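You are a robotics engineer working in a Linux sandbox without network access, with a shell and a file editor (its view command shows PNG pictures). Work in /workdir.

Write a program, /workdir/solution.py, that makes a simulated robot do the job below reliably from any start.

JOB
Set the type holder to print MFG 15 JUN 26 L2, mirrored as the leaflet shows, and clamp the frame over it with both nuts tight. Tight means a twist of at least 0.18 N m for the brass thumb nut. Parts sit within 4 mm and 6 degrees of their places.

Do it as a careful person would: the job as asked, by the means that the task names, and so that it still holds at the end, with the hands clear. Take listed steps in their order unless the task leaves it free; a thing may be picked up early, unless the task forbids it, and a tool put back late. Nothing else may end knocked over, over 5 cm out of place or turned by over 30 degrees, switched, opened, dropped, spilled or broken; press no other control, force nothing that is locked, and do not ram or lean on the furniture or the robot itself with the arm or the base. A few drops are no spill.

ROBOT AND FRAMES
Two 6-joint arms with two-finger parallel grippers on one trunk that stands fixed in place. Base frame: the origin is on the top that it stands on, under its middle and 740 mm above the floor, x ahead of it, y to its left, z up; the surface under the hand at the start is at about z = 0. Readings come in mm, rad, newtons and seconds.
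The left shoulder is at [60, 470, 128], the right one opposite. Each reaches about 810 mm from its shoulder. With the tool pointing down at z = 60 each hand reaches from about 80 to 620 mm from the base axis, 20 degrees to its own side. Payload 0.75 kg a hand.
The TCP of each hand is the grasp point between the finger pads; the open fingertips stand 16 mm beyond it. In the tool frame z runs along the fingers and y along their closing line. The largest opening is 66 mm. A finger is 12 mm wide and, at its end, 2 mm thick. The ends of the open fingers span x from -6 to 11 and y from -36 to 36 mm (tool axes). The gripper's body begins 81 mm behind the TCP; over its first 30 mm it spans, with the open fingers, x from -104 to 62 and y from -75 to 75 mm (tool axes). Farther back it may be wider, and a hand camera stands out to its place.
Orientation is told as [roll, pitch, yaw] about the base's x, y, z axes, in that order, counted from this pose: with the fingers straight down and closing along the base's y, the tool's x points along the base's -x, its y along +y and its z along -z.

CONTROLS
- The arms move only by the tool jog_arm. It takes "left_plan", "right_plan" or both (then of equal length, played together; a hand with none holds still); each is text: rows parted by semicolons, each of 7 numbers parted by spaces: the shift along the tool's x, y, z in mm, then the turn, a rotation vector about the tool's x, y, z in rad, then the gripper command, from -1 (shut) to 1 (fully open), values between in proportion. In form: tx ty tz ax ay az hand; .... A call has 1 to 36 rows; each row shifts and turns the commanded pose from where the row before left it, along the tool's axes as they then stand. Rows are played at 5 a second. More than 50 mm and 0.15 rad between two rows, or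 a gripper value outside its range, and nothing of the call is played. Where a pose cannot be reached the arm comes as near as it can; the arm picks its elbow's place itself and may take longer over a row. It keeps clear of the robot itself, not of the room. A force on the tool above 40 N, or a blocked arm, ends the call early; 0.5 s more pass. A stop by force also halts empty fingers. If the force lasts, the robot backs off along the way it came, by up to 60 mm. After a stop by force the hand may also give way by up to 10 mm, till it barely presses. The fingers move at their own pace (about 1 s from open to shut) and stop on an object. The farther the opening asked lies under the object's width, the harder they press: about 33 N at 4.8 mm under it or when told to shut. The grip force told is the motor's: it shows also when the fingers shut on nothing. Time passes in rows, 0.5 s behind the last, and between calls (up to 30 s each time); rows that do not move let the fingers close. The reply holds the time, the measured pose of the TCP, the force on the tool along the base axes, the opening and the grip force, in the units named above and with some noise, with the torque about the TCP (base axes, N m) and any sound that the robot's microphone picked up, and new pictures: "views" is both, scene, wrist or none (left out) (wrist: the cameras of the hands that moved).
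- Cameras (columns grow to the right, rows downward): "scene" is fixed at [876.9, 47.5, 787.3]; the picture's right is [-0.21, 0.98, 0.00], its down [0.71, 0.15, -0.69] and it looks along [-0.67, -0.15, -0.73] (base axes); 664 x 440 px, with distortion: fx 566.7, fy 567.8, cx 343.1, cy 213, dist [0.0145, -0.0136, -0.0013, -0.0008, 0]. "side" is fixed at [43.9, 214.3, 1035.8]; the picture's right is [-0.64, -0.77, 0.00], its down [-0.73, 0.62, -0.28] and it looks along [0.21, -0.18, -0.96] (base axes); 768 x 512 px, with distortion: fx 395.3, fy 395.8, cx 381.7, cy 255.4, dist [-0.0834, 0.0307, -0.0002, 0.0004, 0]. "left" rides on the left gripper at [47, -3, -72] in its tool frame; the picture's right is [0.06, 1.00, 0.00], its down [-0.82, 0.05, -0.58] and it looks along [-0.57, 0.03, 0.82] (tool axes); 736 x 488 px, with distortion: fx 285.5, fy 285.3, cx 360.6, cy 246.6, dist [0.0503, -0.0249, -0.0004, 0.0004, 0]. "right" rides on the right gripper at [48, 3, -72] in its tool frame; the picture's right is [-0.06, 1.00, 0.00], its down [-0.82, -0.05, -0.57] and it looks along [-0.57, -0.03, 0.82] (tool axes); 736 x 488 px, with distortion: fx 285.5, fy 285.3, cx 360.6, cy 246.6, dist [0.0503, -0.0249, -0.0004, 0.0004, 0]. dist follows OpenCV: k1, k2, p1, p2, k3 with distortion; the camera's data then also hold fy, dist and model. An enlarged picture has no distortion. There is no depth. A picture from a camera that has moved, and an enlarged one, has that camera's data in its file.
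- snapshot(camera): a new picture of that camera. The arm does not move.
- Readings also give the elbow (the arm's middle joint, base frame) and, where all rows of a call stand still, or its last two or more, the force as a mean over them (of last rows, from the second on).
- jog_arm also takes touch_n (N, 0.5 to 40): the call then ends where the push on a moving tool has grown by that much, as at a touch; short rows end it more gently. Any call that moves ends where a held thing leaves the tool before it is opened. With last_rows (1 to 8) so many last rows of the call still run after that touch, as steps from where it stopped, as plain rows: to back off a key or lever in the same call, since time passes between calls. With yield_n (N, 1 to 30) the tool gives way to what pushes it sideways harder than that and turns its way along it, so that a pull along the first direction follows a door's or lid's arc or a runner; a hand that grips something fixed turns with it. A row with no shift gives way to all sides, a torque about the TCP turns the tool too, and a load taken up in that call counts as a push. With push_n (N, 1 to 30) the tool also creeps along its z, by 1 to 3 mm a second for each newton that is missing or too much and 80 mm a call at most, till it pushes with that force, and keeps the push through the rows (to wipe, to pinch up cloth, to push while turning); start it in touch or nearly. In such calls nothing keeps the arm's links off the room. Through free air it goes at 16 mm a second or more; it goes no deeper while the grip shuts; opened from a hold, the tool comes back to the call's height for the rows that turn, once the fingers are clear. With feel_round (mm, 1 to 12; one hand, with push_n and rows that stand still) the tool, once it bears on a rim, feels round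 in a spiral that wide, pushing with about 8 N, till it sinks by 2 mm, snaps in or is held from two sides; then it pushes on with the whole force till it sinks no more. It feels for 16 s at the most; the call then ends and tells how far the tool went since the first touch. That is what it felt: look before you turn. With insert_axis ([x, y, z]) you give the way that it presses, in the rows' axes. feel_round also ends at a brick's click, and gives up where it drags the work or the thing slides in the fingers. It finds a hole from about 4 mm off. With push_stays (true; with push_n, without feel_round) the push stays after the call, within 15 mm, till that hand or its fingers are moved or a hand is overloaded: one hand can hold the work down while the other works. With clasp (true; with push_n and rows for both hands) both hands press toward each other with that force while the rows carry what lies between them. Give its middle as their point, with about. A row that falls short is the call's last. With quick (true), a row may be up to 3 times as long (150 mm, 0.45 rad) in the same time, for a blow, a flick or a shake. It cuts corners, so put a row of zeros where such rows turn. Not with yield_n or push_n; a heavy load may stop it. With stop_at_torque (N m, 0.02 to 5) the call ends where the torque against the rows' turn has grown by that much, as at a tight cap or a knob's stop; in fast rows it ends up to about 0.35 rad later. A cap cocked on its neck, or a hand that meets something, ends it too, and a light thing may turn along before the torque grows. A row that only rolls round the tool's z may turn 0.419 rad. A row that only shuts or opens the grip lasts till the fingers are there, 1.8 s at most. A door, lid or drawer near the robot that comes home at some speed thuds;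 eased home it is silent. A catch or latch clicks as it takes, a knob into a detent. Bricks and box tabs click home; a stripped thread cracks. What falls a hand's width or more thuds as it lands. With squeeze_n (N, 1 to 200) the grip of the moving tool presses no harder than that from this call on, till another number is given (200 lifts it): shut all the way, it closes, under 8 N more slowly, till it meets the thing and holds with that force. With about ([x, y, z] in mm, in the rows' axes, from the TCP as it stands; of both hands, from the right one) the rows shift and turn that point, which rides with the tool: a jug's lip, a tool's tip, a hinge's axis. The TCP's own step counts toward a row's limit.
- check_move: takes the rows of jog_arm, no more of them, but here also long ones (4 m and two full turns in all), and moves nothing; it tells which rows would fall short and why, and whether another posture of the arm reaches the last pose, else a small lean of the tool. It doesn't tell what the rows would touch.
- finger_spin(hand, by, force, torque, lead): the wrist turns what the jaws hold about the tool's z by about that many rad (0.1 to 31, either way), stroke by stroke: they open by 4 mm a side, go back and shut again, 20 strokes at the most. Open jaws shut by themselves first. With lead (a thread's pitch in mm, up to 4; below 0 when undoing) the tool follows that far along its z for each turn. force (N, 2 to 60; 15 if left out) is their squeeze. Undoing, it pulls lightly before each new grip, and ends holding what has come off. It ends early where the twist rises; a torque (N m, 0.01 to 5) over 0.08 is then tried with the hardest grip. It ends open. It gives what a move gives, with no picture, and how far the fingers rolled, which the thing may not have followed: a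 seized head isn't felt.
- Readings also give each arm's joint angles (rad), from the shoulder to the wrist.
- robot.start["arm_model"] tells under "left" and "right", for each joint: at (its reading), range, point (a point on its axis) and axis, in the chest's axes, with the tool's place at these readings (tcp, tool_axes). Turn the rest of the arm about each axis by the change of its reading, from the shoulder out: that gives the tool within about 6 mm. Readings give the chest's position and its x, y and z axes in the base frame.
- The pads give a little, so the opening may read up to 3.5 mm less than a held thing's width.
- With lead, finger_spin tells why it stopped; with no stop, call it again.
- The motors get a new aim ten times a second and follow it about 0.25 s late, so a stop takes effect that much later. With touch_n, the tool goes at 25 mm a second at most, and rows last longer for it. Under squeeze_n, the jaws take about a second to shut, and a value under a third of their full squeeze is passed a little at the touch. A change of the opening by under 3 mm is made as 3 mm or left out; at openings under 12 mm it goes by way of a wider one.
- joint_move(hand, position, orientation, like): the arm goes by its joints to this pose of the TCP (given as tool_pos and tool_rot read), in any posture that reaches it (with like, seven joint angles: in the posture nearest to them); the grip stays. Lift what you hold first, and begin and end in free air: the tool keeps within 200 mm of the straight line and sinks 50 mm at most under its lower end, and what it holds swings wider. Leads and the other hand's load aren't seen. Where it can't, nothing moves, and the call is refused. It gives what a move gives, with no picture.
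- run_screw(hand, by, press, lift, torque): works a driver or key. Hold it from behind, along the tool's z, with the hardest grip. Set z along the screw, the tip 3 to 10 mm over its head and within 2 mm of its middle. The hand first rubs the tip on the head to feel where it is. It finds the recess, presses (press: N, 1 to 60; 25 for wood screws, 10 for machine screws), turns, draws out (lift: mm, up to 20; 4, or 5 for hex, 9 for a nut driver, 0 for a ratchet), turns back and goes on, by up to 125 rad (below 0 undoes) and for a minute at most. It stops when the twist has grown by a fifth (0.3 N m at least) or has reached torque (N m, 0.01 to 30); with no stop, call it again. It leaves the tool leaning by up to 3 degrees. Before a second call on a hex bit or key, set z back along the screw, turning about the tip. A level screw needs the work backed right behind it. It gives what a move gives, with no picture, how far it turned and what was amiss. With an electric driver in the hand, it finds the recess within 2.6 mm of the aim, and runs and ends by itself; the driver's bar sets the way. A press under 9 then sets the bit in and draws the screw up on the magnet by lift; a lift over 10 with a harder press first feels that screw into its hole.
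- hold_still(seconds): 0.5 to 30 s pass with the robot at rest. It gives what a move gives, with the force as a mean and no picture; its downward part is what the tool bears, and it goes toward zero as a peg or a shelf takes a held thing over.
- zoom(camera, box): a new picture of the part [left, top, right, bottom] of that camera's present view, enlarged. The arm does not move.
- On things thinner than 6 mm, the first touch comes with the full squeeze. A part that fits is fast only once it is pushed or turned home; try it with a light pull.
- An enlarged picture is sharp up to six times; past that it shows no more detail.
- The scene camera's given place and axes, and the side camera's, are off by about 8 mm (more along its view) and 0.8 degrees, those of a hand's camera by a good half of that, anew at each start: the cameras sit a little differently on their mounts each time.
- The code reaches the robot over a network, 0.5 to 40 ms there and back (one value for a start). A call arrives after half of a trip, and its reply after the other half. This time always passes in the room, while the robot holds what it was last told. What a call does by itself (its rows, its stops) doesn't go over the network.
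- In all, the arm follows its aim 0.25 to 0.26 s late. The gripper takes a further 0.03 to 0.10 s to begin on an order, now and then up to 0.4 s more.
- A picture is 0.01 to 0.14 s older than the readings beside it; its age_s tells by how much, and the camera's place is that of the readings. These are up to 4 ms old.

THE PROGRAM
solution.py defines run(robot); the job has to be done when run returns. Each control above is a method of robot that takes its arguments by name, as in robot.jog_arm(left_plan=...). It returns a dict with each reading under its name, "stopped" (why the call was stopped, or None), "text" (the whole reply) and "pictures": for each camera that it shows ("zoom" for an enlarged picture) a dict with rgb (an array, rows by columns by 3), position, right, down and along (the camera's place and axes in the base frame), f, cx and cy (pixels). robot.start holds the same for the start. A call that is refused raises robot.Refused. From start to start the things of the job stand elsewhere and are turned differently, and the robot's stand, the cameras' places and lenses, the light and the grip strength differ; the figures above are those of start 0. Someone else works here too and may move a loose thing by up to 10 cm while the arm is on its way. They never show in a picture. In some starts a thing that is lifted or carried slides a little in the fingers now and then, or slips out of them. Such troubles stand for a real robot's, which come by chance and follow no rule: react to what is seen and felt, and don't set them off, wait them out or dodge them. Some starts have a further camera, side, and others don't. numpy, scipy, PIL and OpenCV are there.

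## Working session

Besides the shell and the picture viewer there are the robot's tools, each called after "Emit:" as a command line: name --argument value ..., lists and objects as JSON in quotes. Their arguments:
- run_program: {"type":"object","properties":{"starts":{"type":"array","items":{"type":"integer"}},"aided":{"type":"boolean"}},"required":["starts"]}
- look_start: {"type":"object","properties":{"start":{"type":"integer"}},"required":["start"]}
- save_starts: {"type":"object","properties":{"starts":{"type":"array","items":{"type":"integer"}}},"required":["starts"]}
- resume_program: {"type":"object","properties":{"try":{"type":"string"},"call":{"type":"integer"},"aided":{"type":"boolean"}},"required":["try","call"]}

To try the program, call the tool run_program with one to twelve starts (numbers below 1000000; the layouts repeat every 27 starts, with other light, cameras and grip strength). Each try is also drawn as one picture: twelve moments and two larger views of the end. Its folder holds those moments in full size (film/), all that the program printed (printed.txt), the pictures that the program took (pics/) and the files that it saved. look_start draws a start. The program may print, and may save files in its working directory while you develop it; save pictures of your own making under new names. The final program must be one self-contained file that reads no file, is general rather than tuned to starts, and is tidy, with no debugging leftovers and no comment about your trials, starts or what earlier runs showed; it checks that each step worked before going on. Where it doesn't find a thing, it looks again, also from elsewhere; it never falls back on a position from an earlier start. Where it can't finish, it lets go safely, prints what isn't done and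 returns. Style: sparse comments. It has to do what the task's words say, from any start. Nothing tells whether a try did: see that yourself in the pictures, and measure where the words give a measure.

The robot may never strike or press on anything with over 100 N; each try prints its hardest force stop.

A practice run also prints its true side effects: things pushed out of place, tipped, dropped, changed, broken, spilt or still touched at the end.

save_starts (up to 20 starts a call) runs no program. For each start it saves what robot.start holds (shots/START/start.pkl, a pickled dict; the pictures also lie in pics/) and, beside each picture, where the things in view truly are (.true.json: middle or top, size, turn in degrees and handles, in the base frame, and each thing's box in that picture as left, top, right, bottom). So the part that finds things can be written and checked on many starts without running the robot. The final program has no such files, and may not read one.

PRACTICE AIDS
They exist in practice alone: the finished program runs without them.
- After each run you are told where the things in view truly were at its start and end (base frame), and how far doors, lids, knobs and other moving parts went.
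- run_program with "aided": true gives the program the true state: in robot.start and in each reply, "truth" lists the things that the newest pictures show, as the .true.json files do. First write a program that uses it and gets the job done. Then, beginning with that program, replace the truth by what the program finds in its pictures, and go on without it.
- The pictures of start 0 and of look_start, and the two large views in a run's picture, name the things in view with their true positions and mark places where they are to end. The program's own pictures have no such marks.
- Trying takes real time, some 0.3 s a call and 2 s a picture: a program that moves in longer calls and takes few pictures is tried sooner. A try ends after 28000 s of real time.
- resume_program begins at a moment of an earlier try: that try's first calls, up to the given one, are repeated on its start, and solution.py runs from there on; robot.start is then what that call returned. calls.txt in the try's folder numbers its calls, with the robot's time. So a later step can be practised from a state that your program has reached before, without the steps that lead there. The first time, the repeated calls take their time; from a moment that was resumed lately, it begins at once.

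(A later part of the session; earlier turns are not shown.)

Emit:
run_program --starts '[174,175,176,177,178,179,180,181,182,183,184,185]'

```text
start 174: the program ran to its end; ended at 1382 s after 888 calls; force stops 0; side effects: none; picture: runs/090_start174/film.png
truly, at the start (base frame, mm): mfg type middle [283.0, 245.0, 19.0], turned -96.0 degrees; figure one type middle [165.0, 199.0, 19.0], turned -96.0 degrees; figure five type middle [215.0, 135.0, 19.0], turned -96.0 degrees; june type middle [234.0, 308.0, 19.0], turned -96.0 degrees; figure two type middle [178.0, 315.0, 19.0], turned -96.0 degrees; figure six type middle [270.0, 129.0, 19.0], turned -96.0 degrees; letter l type middle [227.0, 251.0, 19.0], turned -96.0 degrees; figure two type middle [277.0, 187.0, 19.0], turned -96.0 degrees; clamp frame middle [267.0, -286.0, 17.0], turned -116.0 degrees; brass thumb nut middle [55.0, -181.0, 6.0], turned 65.0 degrees; brass thumb nut middle [301.0, -8.0, 6.0], turned -39.0 degrees; leaflet middle [468.0, 30.0, 133.0], turned -92.0 degrees; figure three type middle [289.0, 302.0, 19.0], turned -96.0 degrees; exp type middle [159.0, 142.0, 19.0], turned -96.0 degrees; july type middle [221.0, 193.0, 19.0], turned -96.0 degrees; figure seven type middle [172.0, 257.0, 19.0], turned -96.0 degrees
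truly, at the end (base frame, mm): mfg type middle [185.0, -111.0, 39.0], turned -90.0 degrees; figure one type middle [185.0, -86.0, 39.0], turned -90.0 degrees; figure five type middle [185.0, -72.0, 39.0], turned -90.0 degrees; june type middle [185.0, -47.0, 39.0], turned -90.0 degrees; figure two type middle [185.0, -22.0, 39.0], turned -90.0 degrees; figure six type middle [185.0, -8.0, 39.0], turned -90.0 degrees; letter l type middle [185.0, 6.0, 39.0], turned -90.0 degrees; figure two type middle [185.0, 20.0, 39.0], turned -90.0 degrees; clamp frame middle [185.0, -51.0, 39.0], turned -90.0 degrees; brass thumb nut middle [-31.0, -133.0, 6.0], turned 59.0 degrees; brass thumb nut middle [185.0, -162.0, 47.0], turned 36.0 degrees; figure three type middle [289.0, 302.0, 19.0], turned -96.0 degrees; frame rest middle [267.0, -287.0, 7.0], turned -116.0 degrees; figure seven type middle [172.0, 257.0, 19.0], turned -96.0 degrees; type case middle [224.0, 222.0, 6.0], turned -96.0 degrees; july type middle [221.0, 193.0, 19.0], turned -96.0 degrees
Not done: tightening the left nut: no loose nut was found.

start 175: the program ran to its end; ended at 1003 s after 577 calls; force stops 0; side effects: none; picture: runs/090_start175/film.png
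truly, at the start (base frame, mm): mfg type middle [269.0, 305.0, 19.0], turned -74.0 degrees; figure one type middle [178.0, 218.0, 19.0], turned -74.0 degrees; figure five type middle [248.0, 178.0, 19.0], turned -74.0 degrees; june type middle [198.0, 345.0, 19.0], turned -74.0 degrees; figure two type middle [145.0, 329.0, 19.0], turned -74.0 degrees; figure six type middle [301.0, 194.0, 19.0], turned -74.0 degrees; letter l type middle [215.0, 289.0, 19.0], turned -74.0 degrees; figure two type middle [285.0, 249.0, 19.0], turned -74.0 degrees; clamp frame middle [207.0, -344.0, 17.0], turned -87.0 degrees; brass thumb nut middle [315.0, -436.0, 6.0], turned 171.0 degrees; brass thumb nut middle [321.0, -183.0, 6.0], turned -36.0 degrees; july type middle [231.0, 234.0, 19.0], turned -74.0 degrees; figure three type middle [252.0, 361.0, 19.0], turned -74.0 degrees; leaflet middle [538.0, -7.0, 133.0], turned -90.0 degrees; type case middle [223.0, 261.0, 6.0], turned -74.0 degrees; exp type middle [194.0, 162.0, 19.0], turned -74.0 degrees
truly, at the end (base frame, mm): mfg type middle [235.0, -111.0, 39.0], turned -90.0 degrees; figure one type middle [235.0, -86.0, 39.0], turned -90.0 degrees; figure five type middle [235.0, -72.0, 39.0], turned -90.0 degrees; june type middle [235.0, -47.0, 39.0], turned -90.0 degrees; figure two type middle [235.0, -22.0, 39.0], turned -90.0 degrees; figure six type middle [235.0, -8.0, 39.0], turned -90.0 degrees; letter l type middle [235.0, 6.0, 39.0], turned -90.0 degrees; figure two type middle [235.0, 20.0, 39.0], turned -90.0 degrees; clamp frame middle [235.0, -49.0, 39.0], turned -90.0 degrees; brass thumb nut middle [235.0, -162.0, 47.0], turned 143.0 degrees; brass thumb nut middle [235.0, 62.0, 47.0], turned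 -50.0 degrees; figure three type middle [252.0, 361.0, 19.0], turned -74.0 degrees; frame rest middle [209.0, -344.0, 7.0], turned -87.0 degrees; july type middle [231.0, 234.0, 19.0], turned -74.0 degrees; figure seven type middle [161.0, 273.0, 19.0], turned -74.0 degrees; type case middle [223.0, 261.0, 6.0], turned -74.0 degrees

start 176: the program ran to its end; ended at 1005 s after 591 calls; force stops 0; side effects: none; picture: runs/090_start176/film.png
truly, at the start (base frame, mm): mfg type middle [292.0, 305.0, 19.0], turned -80.0 degrees; figure one type middle [191.0, 229.0, 19.0], turned -80.0 degrees; figure five type middle [256.0, 182.0, 19.0], turned -80.0 degrees; june type middle [227.0, 353.0, 19.0], turned -80.0 degrees; figure two type middle [172.0, 344.0, 19.0], turned -80.0 degrees; figure six type middle [312.0, 191.0, 19.0], turned -80.0 degrees; letter l type middle [237.0, 296.0, 19.0], turned -80.0 degrees; figure two type middle [302.0, 248.0, 19.0], turned -80.0 degrees; clamp frame middle [240.0, -351.0, 17.0], turned -84.0 degrees; brass thumb nut middle [396.0, -50.0, 6.0], turned 88.0 degrees; brass thumb nut middle [350.0, -10.0, 6.0], turned 83.0 degrees; leaflet middle [539.0, -45.0, 133.0], turned -88.0 degrees; exp type middle [201.0, 172.0, 19.0], turned -80.0 degrees; figure three type middle [282.0, 363.0, 19.0], turned -80.0 degrees; july type middle [247.0, 239.0, 19.0], turned -80.0 degrees; type case middle [242.0, 267.0, 6.0], turned -80.0 degrees
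truly, at the end (base frame, mm): mfg type middle [285.0, -61.0, 39.0], turned -90.0 degrees; figure one type middle [285.0, -36.0, 39.0], turned -90.0 degrees; figure five type middle [285.0, -22.0, 39.0], turned -90.0 degrees; june type middle [285.0, 3.0, 39.0], turned -90.0 degrees; figure two type middle [285.0, 28.0, 39.0], turned -90.0 degrees; figure six type middle [285.0, 42.0, 39.0], turned -90.0 degrees; letter l type middle [285.0, 56.0, 39.0], turned -90.0 degrees; figure two type middle [285.0, 70.0, 39.0], turned -90.0 degrees; clamp frame middle [286.0, 1.0, 39.0], turned -90.0 degrees; brass thumb nut middle [285.0, -112.0, 47.0], turned 91.0 degrees; brass thumb nut middle [285.0, 112.0, 47.0], turned 73.0 degrees; figure three type middle [282.0, 363.0, 19.0], turned -80.0 degrees; figure seven type middle [182.0, 287.0, 19.0], turned -80.0 degrees; frame rest middle [239.0, -351.0, 7.0], turned -84.0 degrees; july type middle [247.0, 239.0, 19.0], turned -80.0 degrees; type case middle [242.0, 267.0, 6.0], turned -80.0 degrees

start 177: the program ran to its end; ended at 1199 s after 726 calls; force stops 0; side effects: none; picture: runs/090_start177/film.png
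truly, at the start (base frame, mm): mfg type middle [317.0, 315.0, 19.0], turned -72.0 degrees; figure one type middle [228.0, 225.0, 19.0], turned -72.0 degrees; figure five type middle [300.0, 187.0, 19.0], turned -72.0 degrees; june type middle [245.0, 353.0, 19.0], turned -72.0 degrees; figure two type middle [192.0, 335.0, 19.0], turned -72.0 degrees; figure six type middle [353.0, 205.0, 19.0], turned -72.0 degrees; letter l type middle [264.0, 297.0, 19.0], turned -72.0 degrees; figure two type middle [335.0, 260.0, 19.0], turned -72.0 degrees; clamp frame middle [348.0, -352.0, 17.0], turned -82.0 degrees; brass thumb nut middle [350.0, -42.0, 6.0], turned -1.0 degrees; brass thumb nut middle [125.0, -125.0, 6.0], turned -140.0 degrees; figure three type middle [299.0, 370.0, 19.0], turned -72.0 degrees; leaflet middle [546.0, -52.0, 133.0], turned -91.0 degrees; july type middle [282.0, 242.0, 19.0], turned -72.0 degrees; type case middle [273.0, 270.0, 6.0], turned -72.0 degrees; figure seven type middle [210.0, 280.0, 19.0], turned -72.0 degrees
truly, at the end (base frame, mm): mfg type middle [235.0, -111.0, 39.0], turned -90.0 degrees; figure one type middle [235.0, -86.0, 39.0], turned -90.0 degrees; figure five type middle [235.0, -72.0, 39.0], turned -90.0 degrees; june type middle [235.0, -47.0, 39.0], turned -90.0 degrees; figure two type middle [235.0, -22.0, 39.0], turned -90.0 degrees; figure six type middle [235.0, -8.0, 39.0], turned -90.0 degrees; letter l type middle [235.0, 6.0, 39.0], turned -90.0 degrees; figure two type middle [235.0, 20.0, 39.0], turned -90.0 degrees; clamp frame middle [235.0, -50.0, 39.0], turned -90.0 degrees; brass thumb nut middle [235.0, 62.0, 47.0], turned -106.0 degrees; brass thumb nut middle [235.0, -162.0, 47.0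], turned -49.0 degrees; figure seven type middle [210.0, 280.0, 19.0], turned -72.0 degrees; figure three type middle [299.0, 370.0, 19.0], turned -72.0 degrees; july type middle [282.0, 242.0, 19.0], turned -72.0 degrees; type case middle [273.0, 270.0, 6.0], turned -72.0 degrees; frame rest middle [348.0, -352.0, 7.0], turned -82.0 degrees

start 178: the program ran to its end; ended at 930 s after 508 calls; force stops 0; side effects: none; picture: runs/090_start178/film.png
truly, at the start (base frame, mm): mfg type middle [349.0, 263.0, 19.0], turned -93.0 degrees; figure one type middle [234.0, 210.0, 19.0], turned -93.0 degrees; figure five type middle [287.0, 150.0, 19.0], turned -93.0 degrees; june type middle [295.0, 324.0, 19.0], turned -93.0 degrees; figure two type middle [239.0, 326.0, 19.0], turned -93.0 degrees; figure six type middle [343.0, 147.0, 19.0], turned -93.0 degrees; letter l type middle [293.0, 266.0, 19.0], turned -93.0 degrees; figure two type middle [346.0, 205.0, 19.0], turned -93.0 degrees; clamp frame middle [305.0, -340.0, 17.0], turned -63.0 degrees; brass thumb nut middle [373.0, 38.0, 6.0], turned -83.0 degrees; brass thumb nut middle [292.0, -59.0, 6.0], turned -83.0 degrees; figure three type middle [351.0, 321.0, 19.0], turned -93.0 degrees; figure seven type middle [237.0, 268.0, 19.0], turned -93.0 degrees; july type middle [290.0, 208.0, 19.0], turned -93.0 degrees; type case middle [291.0, 237.0, 6.0], turned -93.0 degrees; exp type middle [232.0, 152.0, 19.0], turned -93.0 degrees
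truly, at the end (base frame, mm): mfg type middle [235.0, -111.0, 39.0], turned -90.0 degrees; figure one type middle [235.0, -86.0, 39.0], turned -90.0 degrees; figure five type middle [235.0, -72.0, 39.0], turned -90.0 degrees; june type middle [235.0, -47.0, 39.0], turned -90.0 degrees; figure two type middle [235.0, -22.0, 39.0], turned -90.0 degrees; figure six type middle [235.0, -8.0, 39.0], turned -90.0 degrees; letter l type middle [235.0, 6.0, 39.0], turned -90.0 degrees; figure two type middle [235.0, 20.0, 39.0], turned -90.0 degrees; clamp frame middle [235.0, -49.0, 39.0], turned -90.0 degrees; brass thumb nut middle [235.0, 62.0, 47.0], turned -56.0 degrees; brass thumb nut middle [235.0, -162.0, 47.0], turned -88.0 degrees; figure seven type middle [237.0, 268.0, 19.0], turned -93.0 degrees; frame rest middle [304.0, -340.0, 7.0], turned -63.0 degrees; figure three type middle [351.0, 321.0, 19.0], turned -93.0 degrees; july type middle [290.0, 208.0, 19.0], turned -93.0 degrees; type case middle [291.0, 237.0, 6.0], turned -93.0 degrees

start 179: the program ran to its end; ended at 1022 s after 579 calls; force stops 0; side effects: none; picture: runs/090_start179/film.png
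truly, at the start (base frame, mm): mfg type middle [298.0, 313.0, 19.0], turned -75.0 degrees; figure one type middle [205.0, 228.0, 19.0], turned -75.0 degrees; figure five type middle [274.0, 186.0, 19.0], turned -75.0 degrees; june type middle [229.0, 354.0, 19.0], turned -75.0 degrees; figure two type middle [175.0, 340.0, 19.0], turned -75.0 degrees; figure six type middle [329.0, 201.0, 19.0], turned -75.0 degrees; letter l type middle [244.0, 298.0, 19.0], turned -75.0 degrees; figure two type middle [313.0, 257.0, 19.0], turned -75.0 degrees; clamp frame middle [354.0, -308.0, 17.0], turned -88.0 degrees; brass thumb nut middle [183.0, -199.0, 6.0], turned -60.0 degrees; brass thumb nut middle [321.0, -69.0, 6.0], turned 88.0 degrees; leaflet middle [515.0, 16.0, 133.0], turned -89.0 degrees; figure three type middle [283.0, 369.0, 19.0], turned -75.0 degrees; july type middle [259.0, 242.0, 19.0], turned -75.0 degrees; type case middle [252.0, 270.0, 6.0], turned -75.0 degrees; exp type middle [220.0, 172.0, 19.0], turned -75.0 degrees
truly, at the end (base frame, mm): mfg type middle [235.0, -111.0, 39.0], turned -90.0 degrees; figure one type middle [235.0, -86.0, 39.0], turned -90.0 degrees; figure five type middle [235.0, -72.0, 39.0], turned -90.0 degrees; june type middle [235.0, -47.0, 39.0], turned -90.0 degrees; figure two type middle [235.0, -22.0, 39.0], turned -90.0 degrees; figure six type middle [235.0, -8.0, 39.0], turned -90.0 degrees; letter l type middle [235.0, 6.0, 39.0], turned -90.0 degrees; figure two type middle [235.0, 20.0, 39.0], turned -90.0 degrees; clamp frame middle [235.0, -50.0, 39.0], turned -90.0 degrees; brass thumb nut middle [235.0, -162.0, 47.0], turned 65.0 degrees; brass thumb nut middle [235.0, 62.0, 47.0], turned -113.0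 degrees; figure three type middle [283.0, 369.0, 19.0], turned -75.0 degrees; figure seven type middle [190.0, 284.0, 19.0], turned -75.0 degrees; july type middle [259.0, 242.0, 19.0], turned -75.0 degrees; type case middle [252.0, 270.0, 6.0], turned -75.0 degrees; frame rest middle [354.0, -308.0, 7.0], turned -88.0 degrees

start 180: the program ran to its end; ended at 1019 s after 560 calls; force stops 0; side effects: none; picture: runs/090_start180/film.png
truly, at the start (base frame, mm): mfg type middle [271.0, 261.0, 19.0], turned -96.0 degrees; figure one type middle [154.0, 215.0, 19.0], turned -96.0 degrees; figure five type middle [203.0, 151.0, 19.0], turned -96.0 degrees; june type middle [221.0, 324.0, 19.0], turned -96.0 degrees; figure two type middle [166.0, 330.0, 19.0], turned -96.0 degrees; figure six type middle [259.0, 145.0, 19.0], turned -96.0 degrees; letter l type middle [215.0, 266.0, 19.0], turned -96.0 degrees; figure two type middle [265.0, 203.0, 19.0], turned -96.0 degrees; clamp frame middle [220.0, -366.0, 17.0], turned -92.0 degrees; brass thumb nut middle [338.0, -127.0, 6.0], turned -105.0 degrees; brass thumb nut middle [200.0, -74.0, 6.0], turned -121.0 degrees; leaflet middle [498.0, 66.0, 133.0], turned -92.0 degrees; figure three type middle [277.0, 318.0, 19.0], turned -96.0 degrees; july type middle [209.0, 209.0, 19.0], turned -96.0 degrees; type case middle [212.0, 238.0, 6.0], turned -96.0 degrees; figure seven type middle [160.0, 272.0, 19.0], turned -96.0 degrees
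truly, at the end (base frame, mm): mfg type middle [285.0, -111.0, 39.0], turned -90.0 degrees; figure one type middle [285.0, -86.0, 39.0], turned -90.0 degrees; figure five type middle [285.0, -72.0, 39.0], turned -90.0 degrees; june type middle [285.0, -47.0, 39.0], turned -90.0 degrees; figure two type middle [285.0, -22.0, 39.0], turned -90.0 degrees; figure six type middle [285.0, -8.0, 39.0], turned -90.0 degrees; letter l type middle [285.0, 6.0, 39.0], turned -90.0 degrees; figure two type middle [285.0, 20.0, 39.0], turned -90.0 degrees; clamp frame middle [285.0, -49.0, 39.0], turned -90.0 degrees; brass thumb nut middle [285.0, -162.0, 47.0], turned 91.0 degrees; brass thumb nut middle [285.0, 62.0, 47.0], turned 143.0 degrees; figure three type middle [277.0, 318.0, 19.0], turned -96.0 degrees; frame rest middle [221.0, -366.0, 7.0], turned -92.0 degrees; figure seven type middle [160.0, 272.0, 19.0], turned -96.0 degrees; july type middle [209.0, 209.0, 19.0], turned -96.0 degrees; type case middle [212.0, 238.0, 6.0], turned -96.0 degrees

start 181: the program ran to its end; ended at 945 s after 523 calls; force stops 0; side effects: none; picture: runs/090_start181/film.png
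truly, at the start (base frame, mm): mfg type middle [290.0, 248.0, 19.0], turned -116.0 degrees; figure one type middle [164.0, 245.0, 19.0], turned -116.0 degrees; figure five type middle [189.0, 168.0, 19.0], turned -116.0 degrees; june type middle [265.0, 325.0, 19.0], turned -116.0 degrees; figure two type middle [215.0, 349.0, 19.0], turned -116.0 degrees; figure six type middle [239.0, 144.0, 19.0], turned -116.0 degrees; letter l type middle [240.0, 273.0, 19.0], turned -116.0 degrees; figure two type middle [265.0, 196.0, 19.0], turned -116.0 degrees; clamp frame middle [327.0, -362.0, 17.0], turned -83.0 degrees; brass thumb nut middle [109.0, 0.0, 6.0], turned -96.0 degrees; brass thumb nut middle [192.0, -230.0, 6.0], turned 132.0 degrees; figure three type middle [315.0, 300.0, 19.0], turned -116.0 degrees; leaflet middle [496.0, 33.0, 133.0], turned -88.0 degrees; july type middle [214.0, 220.0, 19.0], turned -116.0 degrees; type case middle [227.0, 247.0, 6.0], turned -116.0 degrees; figure seven type middle [189.0, 297.0, 19.0], turned -116.0 degrees
truly, at the end (base frame, mm): mfg type middle [235.0, -111.0, 39.0], turned -90.0 degrees; figure one type middle [235.0, -86.0, 39.0], turned -90.0 degrees; figure five type middle [235.0, -72.0, 39.0], turned -90.0 degrees; june type middle [235.0, -47.0, 39.0], turned -90.0 degrees; figure two type middle [235.0, -22.0, 39.0], turned -90.0 degrees; figure six type middle [235.0, -8.0, 39.0], turned -90.0 degrees; letter l type middle [235.0, 6.0, 39.0], turned -90.0 degrees; figure two type middle [235.0, 20.0, 39.0], turned -90.0 degrees; clamp frame middle [236.0, -51.0, 39.0], turned -90.0 degrees; brass thumb nut middle [235.0, 62.0, 47.0], turned -87.0 degrees; brass thumb nut middle [235.0, -162.0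, 47.0], turned -147.0 degrees; figure seven type middle [189.0, 297.0, 19.0], turned -116.0 degrees; figure three type middle [315.0, 300.0, 19.0], turned -116.0 degrees; frame rest middle [327.0, -362.0, 7.0], turned -83.0 degrees; july type middle [214.0, 220.0, 19.0], turned -116.0 degrees; type case middle [227.0, 247.0, 6.0], turned -116.0 degrees

start 182: the program ran to its end; ended at 945 s after 585 calls; force stops 0; side effects: none; picture: runs/090_start182/film.png
truly, at the start (base frame, mm): mfg type middle [276.0, 292.0, 19.0], turned -63.0 degrees; figure one type middle [202.0, 189.0, 19.0], turned -63.0 degrees; figure five type middle [278.0, 163.0, 19.0], turned -63.0 degrees; june type middle [200.0, 318.0, 19.0], turned -63.0 degrees; figure two type middle [150.0, 293.0, 19.0], turned -63.0 degrees; figure six type middle [328.0, 188.0, 19.0], turned -63.0 degrees; letter l type middle [226.0, 266.0, 19.0], turned -63.0 degrees; figure two type middle [302.0, 240.0, 19.0], turned -63.0 degrees; clamp frame middle [208.0, -388.0, 17.0], turned -76.0 degrees; brass thumb nut middle [182.0, -165.0, 6.0], turned 142.0 degrees; brass thumb nut middle [369.0, -287.0, 6.0], turned 176.0 degrees; july type middle [252.0, 215.0, 19.0], turned -63.0 degrees; leaflet middle [535.0, -105.0, 133.0], turned -93.0 degrees; type case middle [239.0, 240.0, 6.0], turned -63.0 degrees; exp type middle [229.0, 138.0, 19.0], turned -63.0 degrees; figure three type middle [250.0, 343.0, 19.0], turned -63.0 degrees
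truly, at the end (base frame, mm): mfg type middle [235.0, -111.0, 39.0], turned -90.0 degrees; figure one type middle [235.0, -86.0, 39.0], turned -90.0 degrees; figure five type middle [235.0, -72.0, 39.0], turned -90.0 degrees; june type middle [235.0, -47.0, 39.0], turned -90.0 degrees; figure two type middle [235.0, -22.0, 39.0], turned -90.0 degrees; figure six type middle [235.0, -8.0, 39.0], turned -90.0 degrees; letter l type middle [235.0, 6.0, 39.0], turned -90.0 degrees; figure two type middle [235.0, 21.0, 39.0], turned -90.0 degrees; clamp frame middle [235.0, -49.0, 39.0], turned -90.0 degrees; brass thumb nut middle [235.0, 62.0, 47.0], turned -62.0 degrees; brass thumb nut middle [235.0, -162.0, 47.0], turned -112.0 degrees; figure three type middle [250.0, 343.0, 19.0], turned -63.0 degrees; frame rest middle [208.0, -388.0, 7.0], turned -76.0 degrees; figure seven type middle [176.0, 241.0, 19.0], turned -63.0 degrees; july type middle [252.0, 215.0, 19.0], turned -63.0 degrees; type case middle [239.0, 240.0, 6.0], turned -63.0 degrees

start 183: the program ran to its end; ended at 963 s after 544 calls; force stops 0; side effects: none; picture: runs/090_start183/film.png
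truly, at the start (base frame, mm): mfg type middle [213.0, 295.0, 19.0], turned -72.0 degrees; figure one type middle [125.0, 205.0, 19.0], turned -72.0 degrees; figure five type middle [196.0, 167.0, 19.0], turned -72.0 degrees; june type middle [142.0, 333.0, 19.0], turned -72.0 degrees; figure two type middle [89.0, 315.0, 19.0], turned -72.0 degrees; figure six type middle [250.0, 185.0, 19.0], turned -72.0 degrees; letter l type middle [160.0, 278.0, 19.0], turned -72.0 degrees; figure two type middle [232.0, 240.0, 19.0], turned -72.0 degrees; clamp frame middle [326.0, -377.0, 17.0], turned -86.0 degrees; brass thumb nut middle [234.0, -307.0, 6.0], turned 63.0 degrees; brass thumb nut middle [298.0, -219.0, 6.0], turned -106.0 degrees; leaflet middle [434.0, 52.0, 133.0], turned -87.0 degrees; july type middle [178.0, 222.0, 19.0], turned -72.0 degrees; figure three type middle [195.0, 350.0, 19.0], turned -72.0 degrees; type case middle [169.0, 250.0, 6.0], turned -72.0 degrees; exp type middle [143.0, 150.0, 19.0], turned -72.0 degrees
truly, at the end (base frame, mm): mfg type middle [235.0, -111.0, 39.0], turned -90.0 degrees; figure one type middle [235.0, -86.0, 39.0], turned -90.0 degrees; figure five type middle [235.0, -72.0, 39.0], turned -90.0 degrees; june type middle [235.0, -47.0, 39.0], turned -90.0 degrees; figure two type middle [235.0, 20.0, 39.0], turned -90.0 degrees; figure six type middle [235.0, -8.0, 39.0], turned -90.0 degrees; letter l type middle [235.0, 6.0, 39.0], turned -90.0 degrees; figure two type middle [235.0, -22.0, 39.0], turned -90.0 degrees; clamp frame middle [235.0, -49.0, 39.0], turned -90.0 degrees; brass thumb nut middle [235.0, -162.0, 47.0], turned 143.0 degrees; brass thumb nut middle [235.0, 62.0, 47.0], turned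 175.0 degrees; figure three type middle [195.0, 350.0, 19.0], turned -72.0 degrees; frame rest middle [326.0, -377.0, 7.0], turned -86.0 degrees; july type middle [178.0, 222.0, 19.0], turned -72.0 degrees; type case middle [169.0, 250.0, 6.0], turned -72.0 degrees; figure seven type middle [107.0, 260.0, 19.0], turned -72.0 degrees

start 184: the program ran to its end; ended at 1015 s after 573 calls; force stops 0; side effects: none; picture: runs/090_start184/film.png
truly, at the start (base frame, mm): mfg type middle [363.0, 355.0, 19.0], turned -78.0 degrees; figure one type middle [266.0, 275.0, 19.0], turned -78.0 degrees; figure five type middle [332.0, 230.0, 19.0], turned -78.0 degrees; june type middle [297.0, 400.0, 19.0], turned -78.0 degrees; figure two type middle [242.0, 388.0, 19.0], turned -78.0 degrees; figure six type middle [387.0, 241.0, 19.0], turned -78.0 degrees; letter l type middle [309.0, 343.0, 19.0], turned -78.0 degrees; figure two type middle [375.0, 298.0, 19.0], turned -78.0 degrees; clamp frame middle [314.0, -342.0, 17.0], turned -117.0 degrees; brass thumb nut middle [107.0, -340.0, 6.0], turned 69.0 degrees; brass thumb nut middle [341.0, -84.0, 6.0], turned 177.0 degrees; figure three type middle [351.0, 412.0, 19.0], turned -78.0 degrees; july type middle [321.0, 287.0, 19.0], turned -78.0 degrees; type case middle [315.0, 315.0, 6.0], turned -78.0 degrees; figure seven type middle [254.0, 332.0, 19.0], turned -78.0 degrees; exp type middle [278.0, 218.0, 19.0], turned -78.0 degrees
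truly, at the end (base frame, mm): mfg type middle [285.0, -61.0, 39.0], turned -90.0 degrees; figure one type middle [285.0, -36.0, 39.0], turned -90.0 degrees; figure five type middle [285.0, -22.0, 39.0], turned -90.0 degrees; june type middle [285.0, 3.0, 39.0], turned -90.0 degrees; figure two type middle [285.0, 28.0, 39.0], turned -90.0 degrees; figure six type middle [285.0, 42.0, 39.0], turned -90.0 degrees; letter l type middle [285.0, 56.0, 39.0], turned -90.0 degrees; figure two type middle [285.0, 70.0, 39.0], turned -90.0 degrees; clamp frame middle [285.0, 0.0, 39.0], turned -90.0 degrees; brass thumb nut middle [285.0, -112.0, 47.0], turned 142.0 degrees; brass thumb nut middle [285.0, 112.0, 47.0], turned -173.0 degrees; figure seven type middle [254.0, 332.0, 19.0], turned -78.0 degrees; july type middle [321.0, 287.0, 19.0], turned -78.0 degrees; frame rest middle [314.0, -342.0, 7.0], turned -117.0 degrees; type case middle [315.0, 315.0, 6.0], turned -78.0 degrees; exp type middle [278.0, 218.0, 19.0], turned -78.0 degrees

start 185: the program ran to its end; ended at 1215 s after 716 calls; force stops 0; side effects: none; picture: runs/090_start185/film.png
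truly, at the start (base frame, mm): mfg type middle [293.0, 303.0, 19.0], turned -78.0 degrees; figure one type middle [195.0, 223.0, 19.0], turned -78.0 degrees; figure five type middle [261.0, 178.0, 19.0], turned -78.0 degrees; june type middle [226.0, 348.0, 19.0], turned -78.0 degrees; figure two type middle [171.0, 337.0, 19.0], turned -78.0 degrees; figure six type middle [316.0, 189.0, 19.0], turned -78.0 degrees; letter l type middle [238.0, 291.0, 19.0], turned -78.0 degrees; figure two type middle [304.0, 246.0, 19.0], turned -78.0 degrees; clamp frame middle [311.0, -355.0, 17.0], turned -73.0 degrees; brass thumb nut middle [203.0, -210.0, 6.0], turned 92.0 degrees; brass thumb nut middle [315.0, -159.0, 6.0], turned 62.0 degrees; july type middle [250.0, 235.0, 19.0], turned -78.0 degrees; exp type middle [207.0, 166.0, 19.0], turned -78.0 degrees; type case middle [244.0, 263.0, 6.0], turned -78.0 degrees; figure seven type middle [183.0, 280.0, 19.0], turned -78.0 degrees; leaflet middle [538.0, -67.0, 133.0], turned -92.0 degrees
truly, at the end (base frame, mm): mfg type middle [235.0, -111.0, 39.0], turned -90.0 degrees; figure one type middle [235.0, -86.0, 39.0], turned -90.0 degrees; figure five type middle [235.0, -72.0, 39.0], turned -90.0 degrees; june type middle [235.0, -47.0, 39.0], turned -90.0 degrees; figure two type middle [235.0, -22.0, 39.0], turned -90.0 degrees; figure six type middle [235.0, -8.0, 39.0], turned -90.0 degrees; letter l type middle [235.0, 6.0, 39.0], turned -90.0 degrees; figure two type middle [235.0, 20.0, 39.0], turned -90.0 degrees; clamp frame middle [234.0, -50.0, 39.0], turned -90.0 degrees; brass thumb nut middle [235.0, -162.0, 47.0], turned 79.0 degrees; brass thumb nut middle [235.0, 62.0, 47.0], turned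 126.0 degrees; figure three type middle [284.0, 360.0, 19.0], turned -78.0 degrees; figure seven type middle [186.0, 280.0, 19.0], turned -78.0 degrees; july type middle [253.0, 235.0, 19.0], turned -78.0 degrees; frame rest middle [312.0, -354.0, 7.0], turned -73.0 degrees; type case middle [247.0, 263.0, 6.0], turned -78.0 degrees
```

View /workdir/runs/090_start174/film.png

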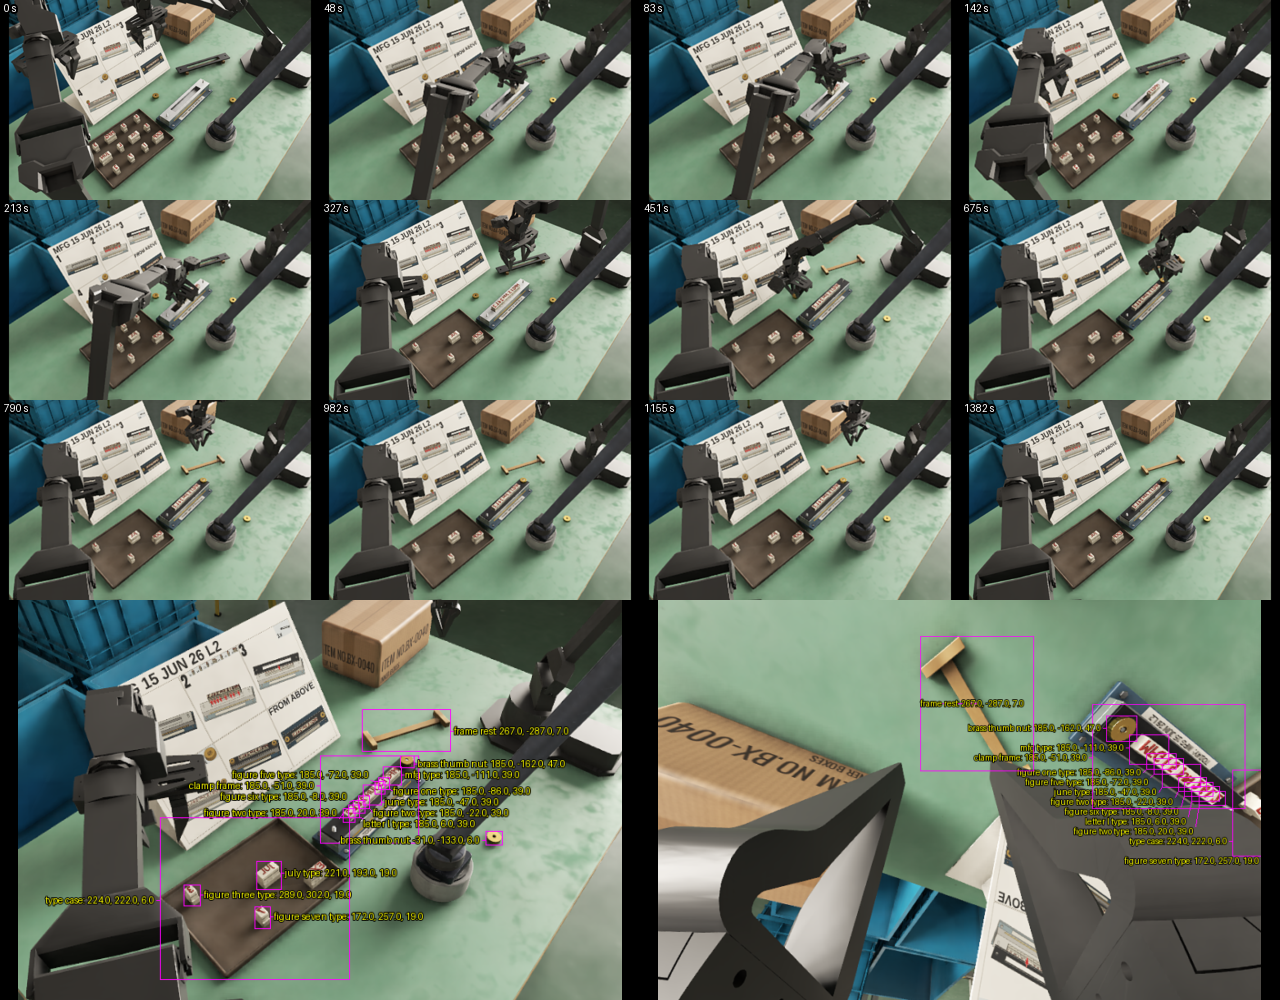

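```bash
cd /workdir && head -3 runs/090_start174/calls.txt; cat dev/callat.py; grep -n "def find_nuts" -A32 src/35_find.py; grep -n "def patches" -A16 src/*.py; grep -n "def from_above" -A14 src/20_pic.py; grep -n "TABLE_\|WORK_DEPTH" src/*.py | cut -c1-170
```

```text
1 3.7 s jog_arm
2 6.0 s jog_arm
3 6.1 s snapshot
import sys,re
run,t=sys.argv[1],float(sys.argv[2]);L=open(f'/workdir/runs/{run}/calls.txt').read().split('\n')
for l in L:
    m=re.search(r'([\d.]+) s',l)
    if m and abs(float(m.group(1))-t)<float(sys.argv[3]): print(l[:90])
99:def find_nuts(picture, level=0.0):
100-    """Fits of the nuts in view that lie flat at this level."""
101-    yellow, green, found = yellowness(picture), picture.tint(GREEN), []
102-
103-    def share(image, least, T, z, radius):
104-        ring = picture.pixels(carry(T, [point for point, _ in arc(0, 0, z, radius)]))
105-        return (picture.sample(ring, image) > least).mean()
106-
107-    for spot in patches(picture, yellow > 0.2, level + 0.7 * NUT_HEIGHT):
108-        guess = pose((*spot[:2], level + NUT_HEIGHT))
109-        if level > 0 or share(green, 0.1, guess, -NUT_HEIGHT / 2, 27) > 0.3:
110-            fit = Fit(picture, nut_edges, guess, [3, 3, 4, 0.01, 0.01, 1e-4]).search(2)
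111-            if fit.score > (0.3 if level > 0 else 0.5) and share(yellow, 0.15, fit.pose, 0, 10) > 0.85:
112-                found.append(fit)
113-    found.sort(key=lambda fit: -fit.score)
114-    return [fit for k, fit in enumerate(found) if all(norm((fit.pose - other.pose)[:2, 3]) > 18 for other in found[:k])]
115-
116-
117-def upside_down(picture, T):
118-    """Whether the nut at T shows the collar of its underside."""
119-    return Fit(picture, lambda eye: arc(0, 0, 1, 8, pieces=40), T, [0.5, 0.5, 1, 1e-3, 1e-3, 1e-4]).search(2).score > 0.6
120-
121-
122-def top_brightness(picture):
123-    table = picture.soft[(picture.tint(GREEN) > 0.15) & (picture.free > 0)]
124-    return np.median(table.mean(1)) if len(table) else np.nan
125-
126-
127-def find_bars(picture, z, width, light, most=4):
128-    """Poses at which something as long as the holder may lie on the green top."""
129-    scale = 0.25
130-    thing = np.clip(1.3 - picture.tint(GREEN) / 0.15, 0, 1) * (light | (picture.soft.mean(2) < 0.9 * top_brightness(picture)))
131-    thing, _ = picture.from_above(thing, z, scale, 0.45)
src/35_find.py:75:def patches(picture, mask, z):
src/35_find.py-76-    """Where patches of the mask lie that are about as large as a nut or a sort at level z. A large one may be two."""
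src/35_find.py-77-    above = picture.from_above(mask.astype(np.float32), z, 1)[0] > 0.5
src/35_find.py-78-    for window, own, area in blobs(cv2.morphologyEx(above.astype(np.uint8), cv2.MORPH_OPEN, np.ones((4, 4))), 1):
src/35_find.py-79-        if 160 < area < 2000:
src/35_find.py-80-            cells = np.argwhere(own)[:, ::-1] + (window[1].start, window[0].start) + TABLE_LOW
src/35_find.py-81-            half = (cells - cells.mean(0)) @ np.linalg.eigh(np.cov(cells.T))[1][:, 1] > 0
src/35_find.py-82-            for part in [cells] + [cells[half], cells[~half]] * int(area > 1100):
src/35_find.py-83-                yield np.r_[part.mean(0), z]
src/35_find.py-84-
src/35_find.py-85-
src/35_find.py-86-def yellowness(picture):
src/35_find.py-87-    return (picture.soft[..., :2].min(2) - picture.soft[..., 2]) / (picture.soft.max(2) + 30)
src/35_find.py-88-
src/35_find.py-89-
src/35_find.py-90-def greenness(picture):
src/35_find.py-91-    """How much each pixel has the colour of the bare top."""
59:    def from_above(self, image, z, scale, hidden=0.0):
60-        """The image laid on the table's level z; a pixel's column and row are its x and y."""
61-        x, y = (np.arange(0, size * scale, dtype=np.float32) / scale + low for low, size in zip(TABLE_LOW, TABLE_SIZE))
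62-        M = (self.K @ inv(self.camera)[:3]).astype(np.float32)
63-        u, v, depth = (m[0] * x + (m[1] * y + m[2] * np.float32(z) + m[3])[:, None] for m in M)
64-        depth = np.maximum(depth, np.float32(1e-3))
65-        maps = np.clip(u / depth, -9, 9999), np.clip(v / depth, -9, 9999)
66-        seen = cv2.remap(self.free, *maps, cv2.INTER_NEAREST) > 0
67-        return np.where(seen, cv2.remap(image, *maps, cv2.INTER_LINEAR), np.float32(hidden)), seen
68-
69-    def tint(self, weights):
70-        """A weighted sum of red, green and blue, as a share of the brightness."""
71-        return self.soft @ np.array(weights, np.float32) / (self.soft.max(2) + 30)
72-
73-    def distances(self):
src/10_geo.py:16:TABLE_LOW, TABLE_SIZE, WORK_DEPTH = (-40, -560), (600, 1080), 425
src/20_pic.py:61:        x, y = (np.arange(0, size * scale, dtype=np.float32) / scale + low for low, size in zip(TABLE_LOW, TABLE_SIZE))
src/35_find.py:53:            yield ((middle - 2 + (window[1].start, window[0].start)) / GLYPH_SCALE + TABLE_LOW,
src/35_find.py:68:            if likeness.max() > 0.8 and (name != "1" or middle[0] < WORK_DEPTH) and fit.search(2).score > 0.55:
src/35_find.py:80:            cells = np.argwhere(own)[:, ::-1] + (window[1].start, window[0].start) + TABLE_LOW
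src/35_find.py:143:        found.append(flat(*(np.array([column, row]) / scale + TABLE_LOW), z, yaws[row, column]))
src/35_find.py:191:               for guess in find_bars(picture, z, 40, False, 2) if guess[0, 3] < WORK_DEPTH]
src/50_bench.py:132:        cells = np.argwhere(cv2.morphologyEx(pale.astype(np.uint8), cv2.MORPH_OPEN, np.ones((7, 7))))[:, ::-1] * 4.0 + TABLE_LOW
src/50_bench.py:142:        return np.argwhere(distance[::5, ::5] > room)[:, ::-1] * 10.0 + TABLE_LOW
src/55_fallen.py:18:            if 20 < spot[0] < WORK_DEPTH and all(norm(spot - other) > 12 for other in spots[:k]):
```

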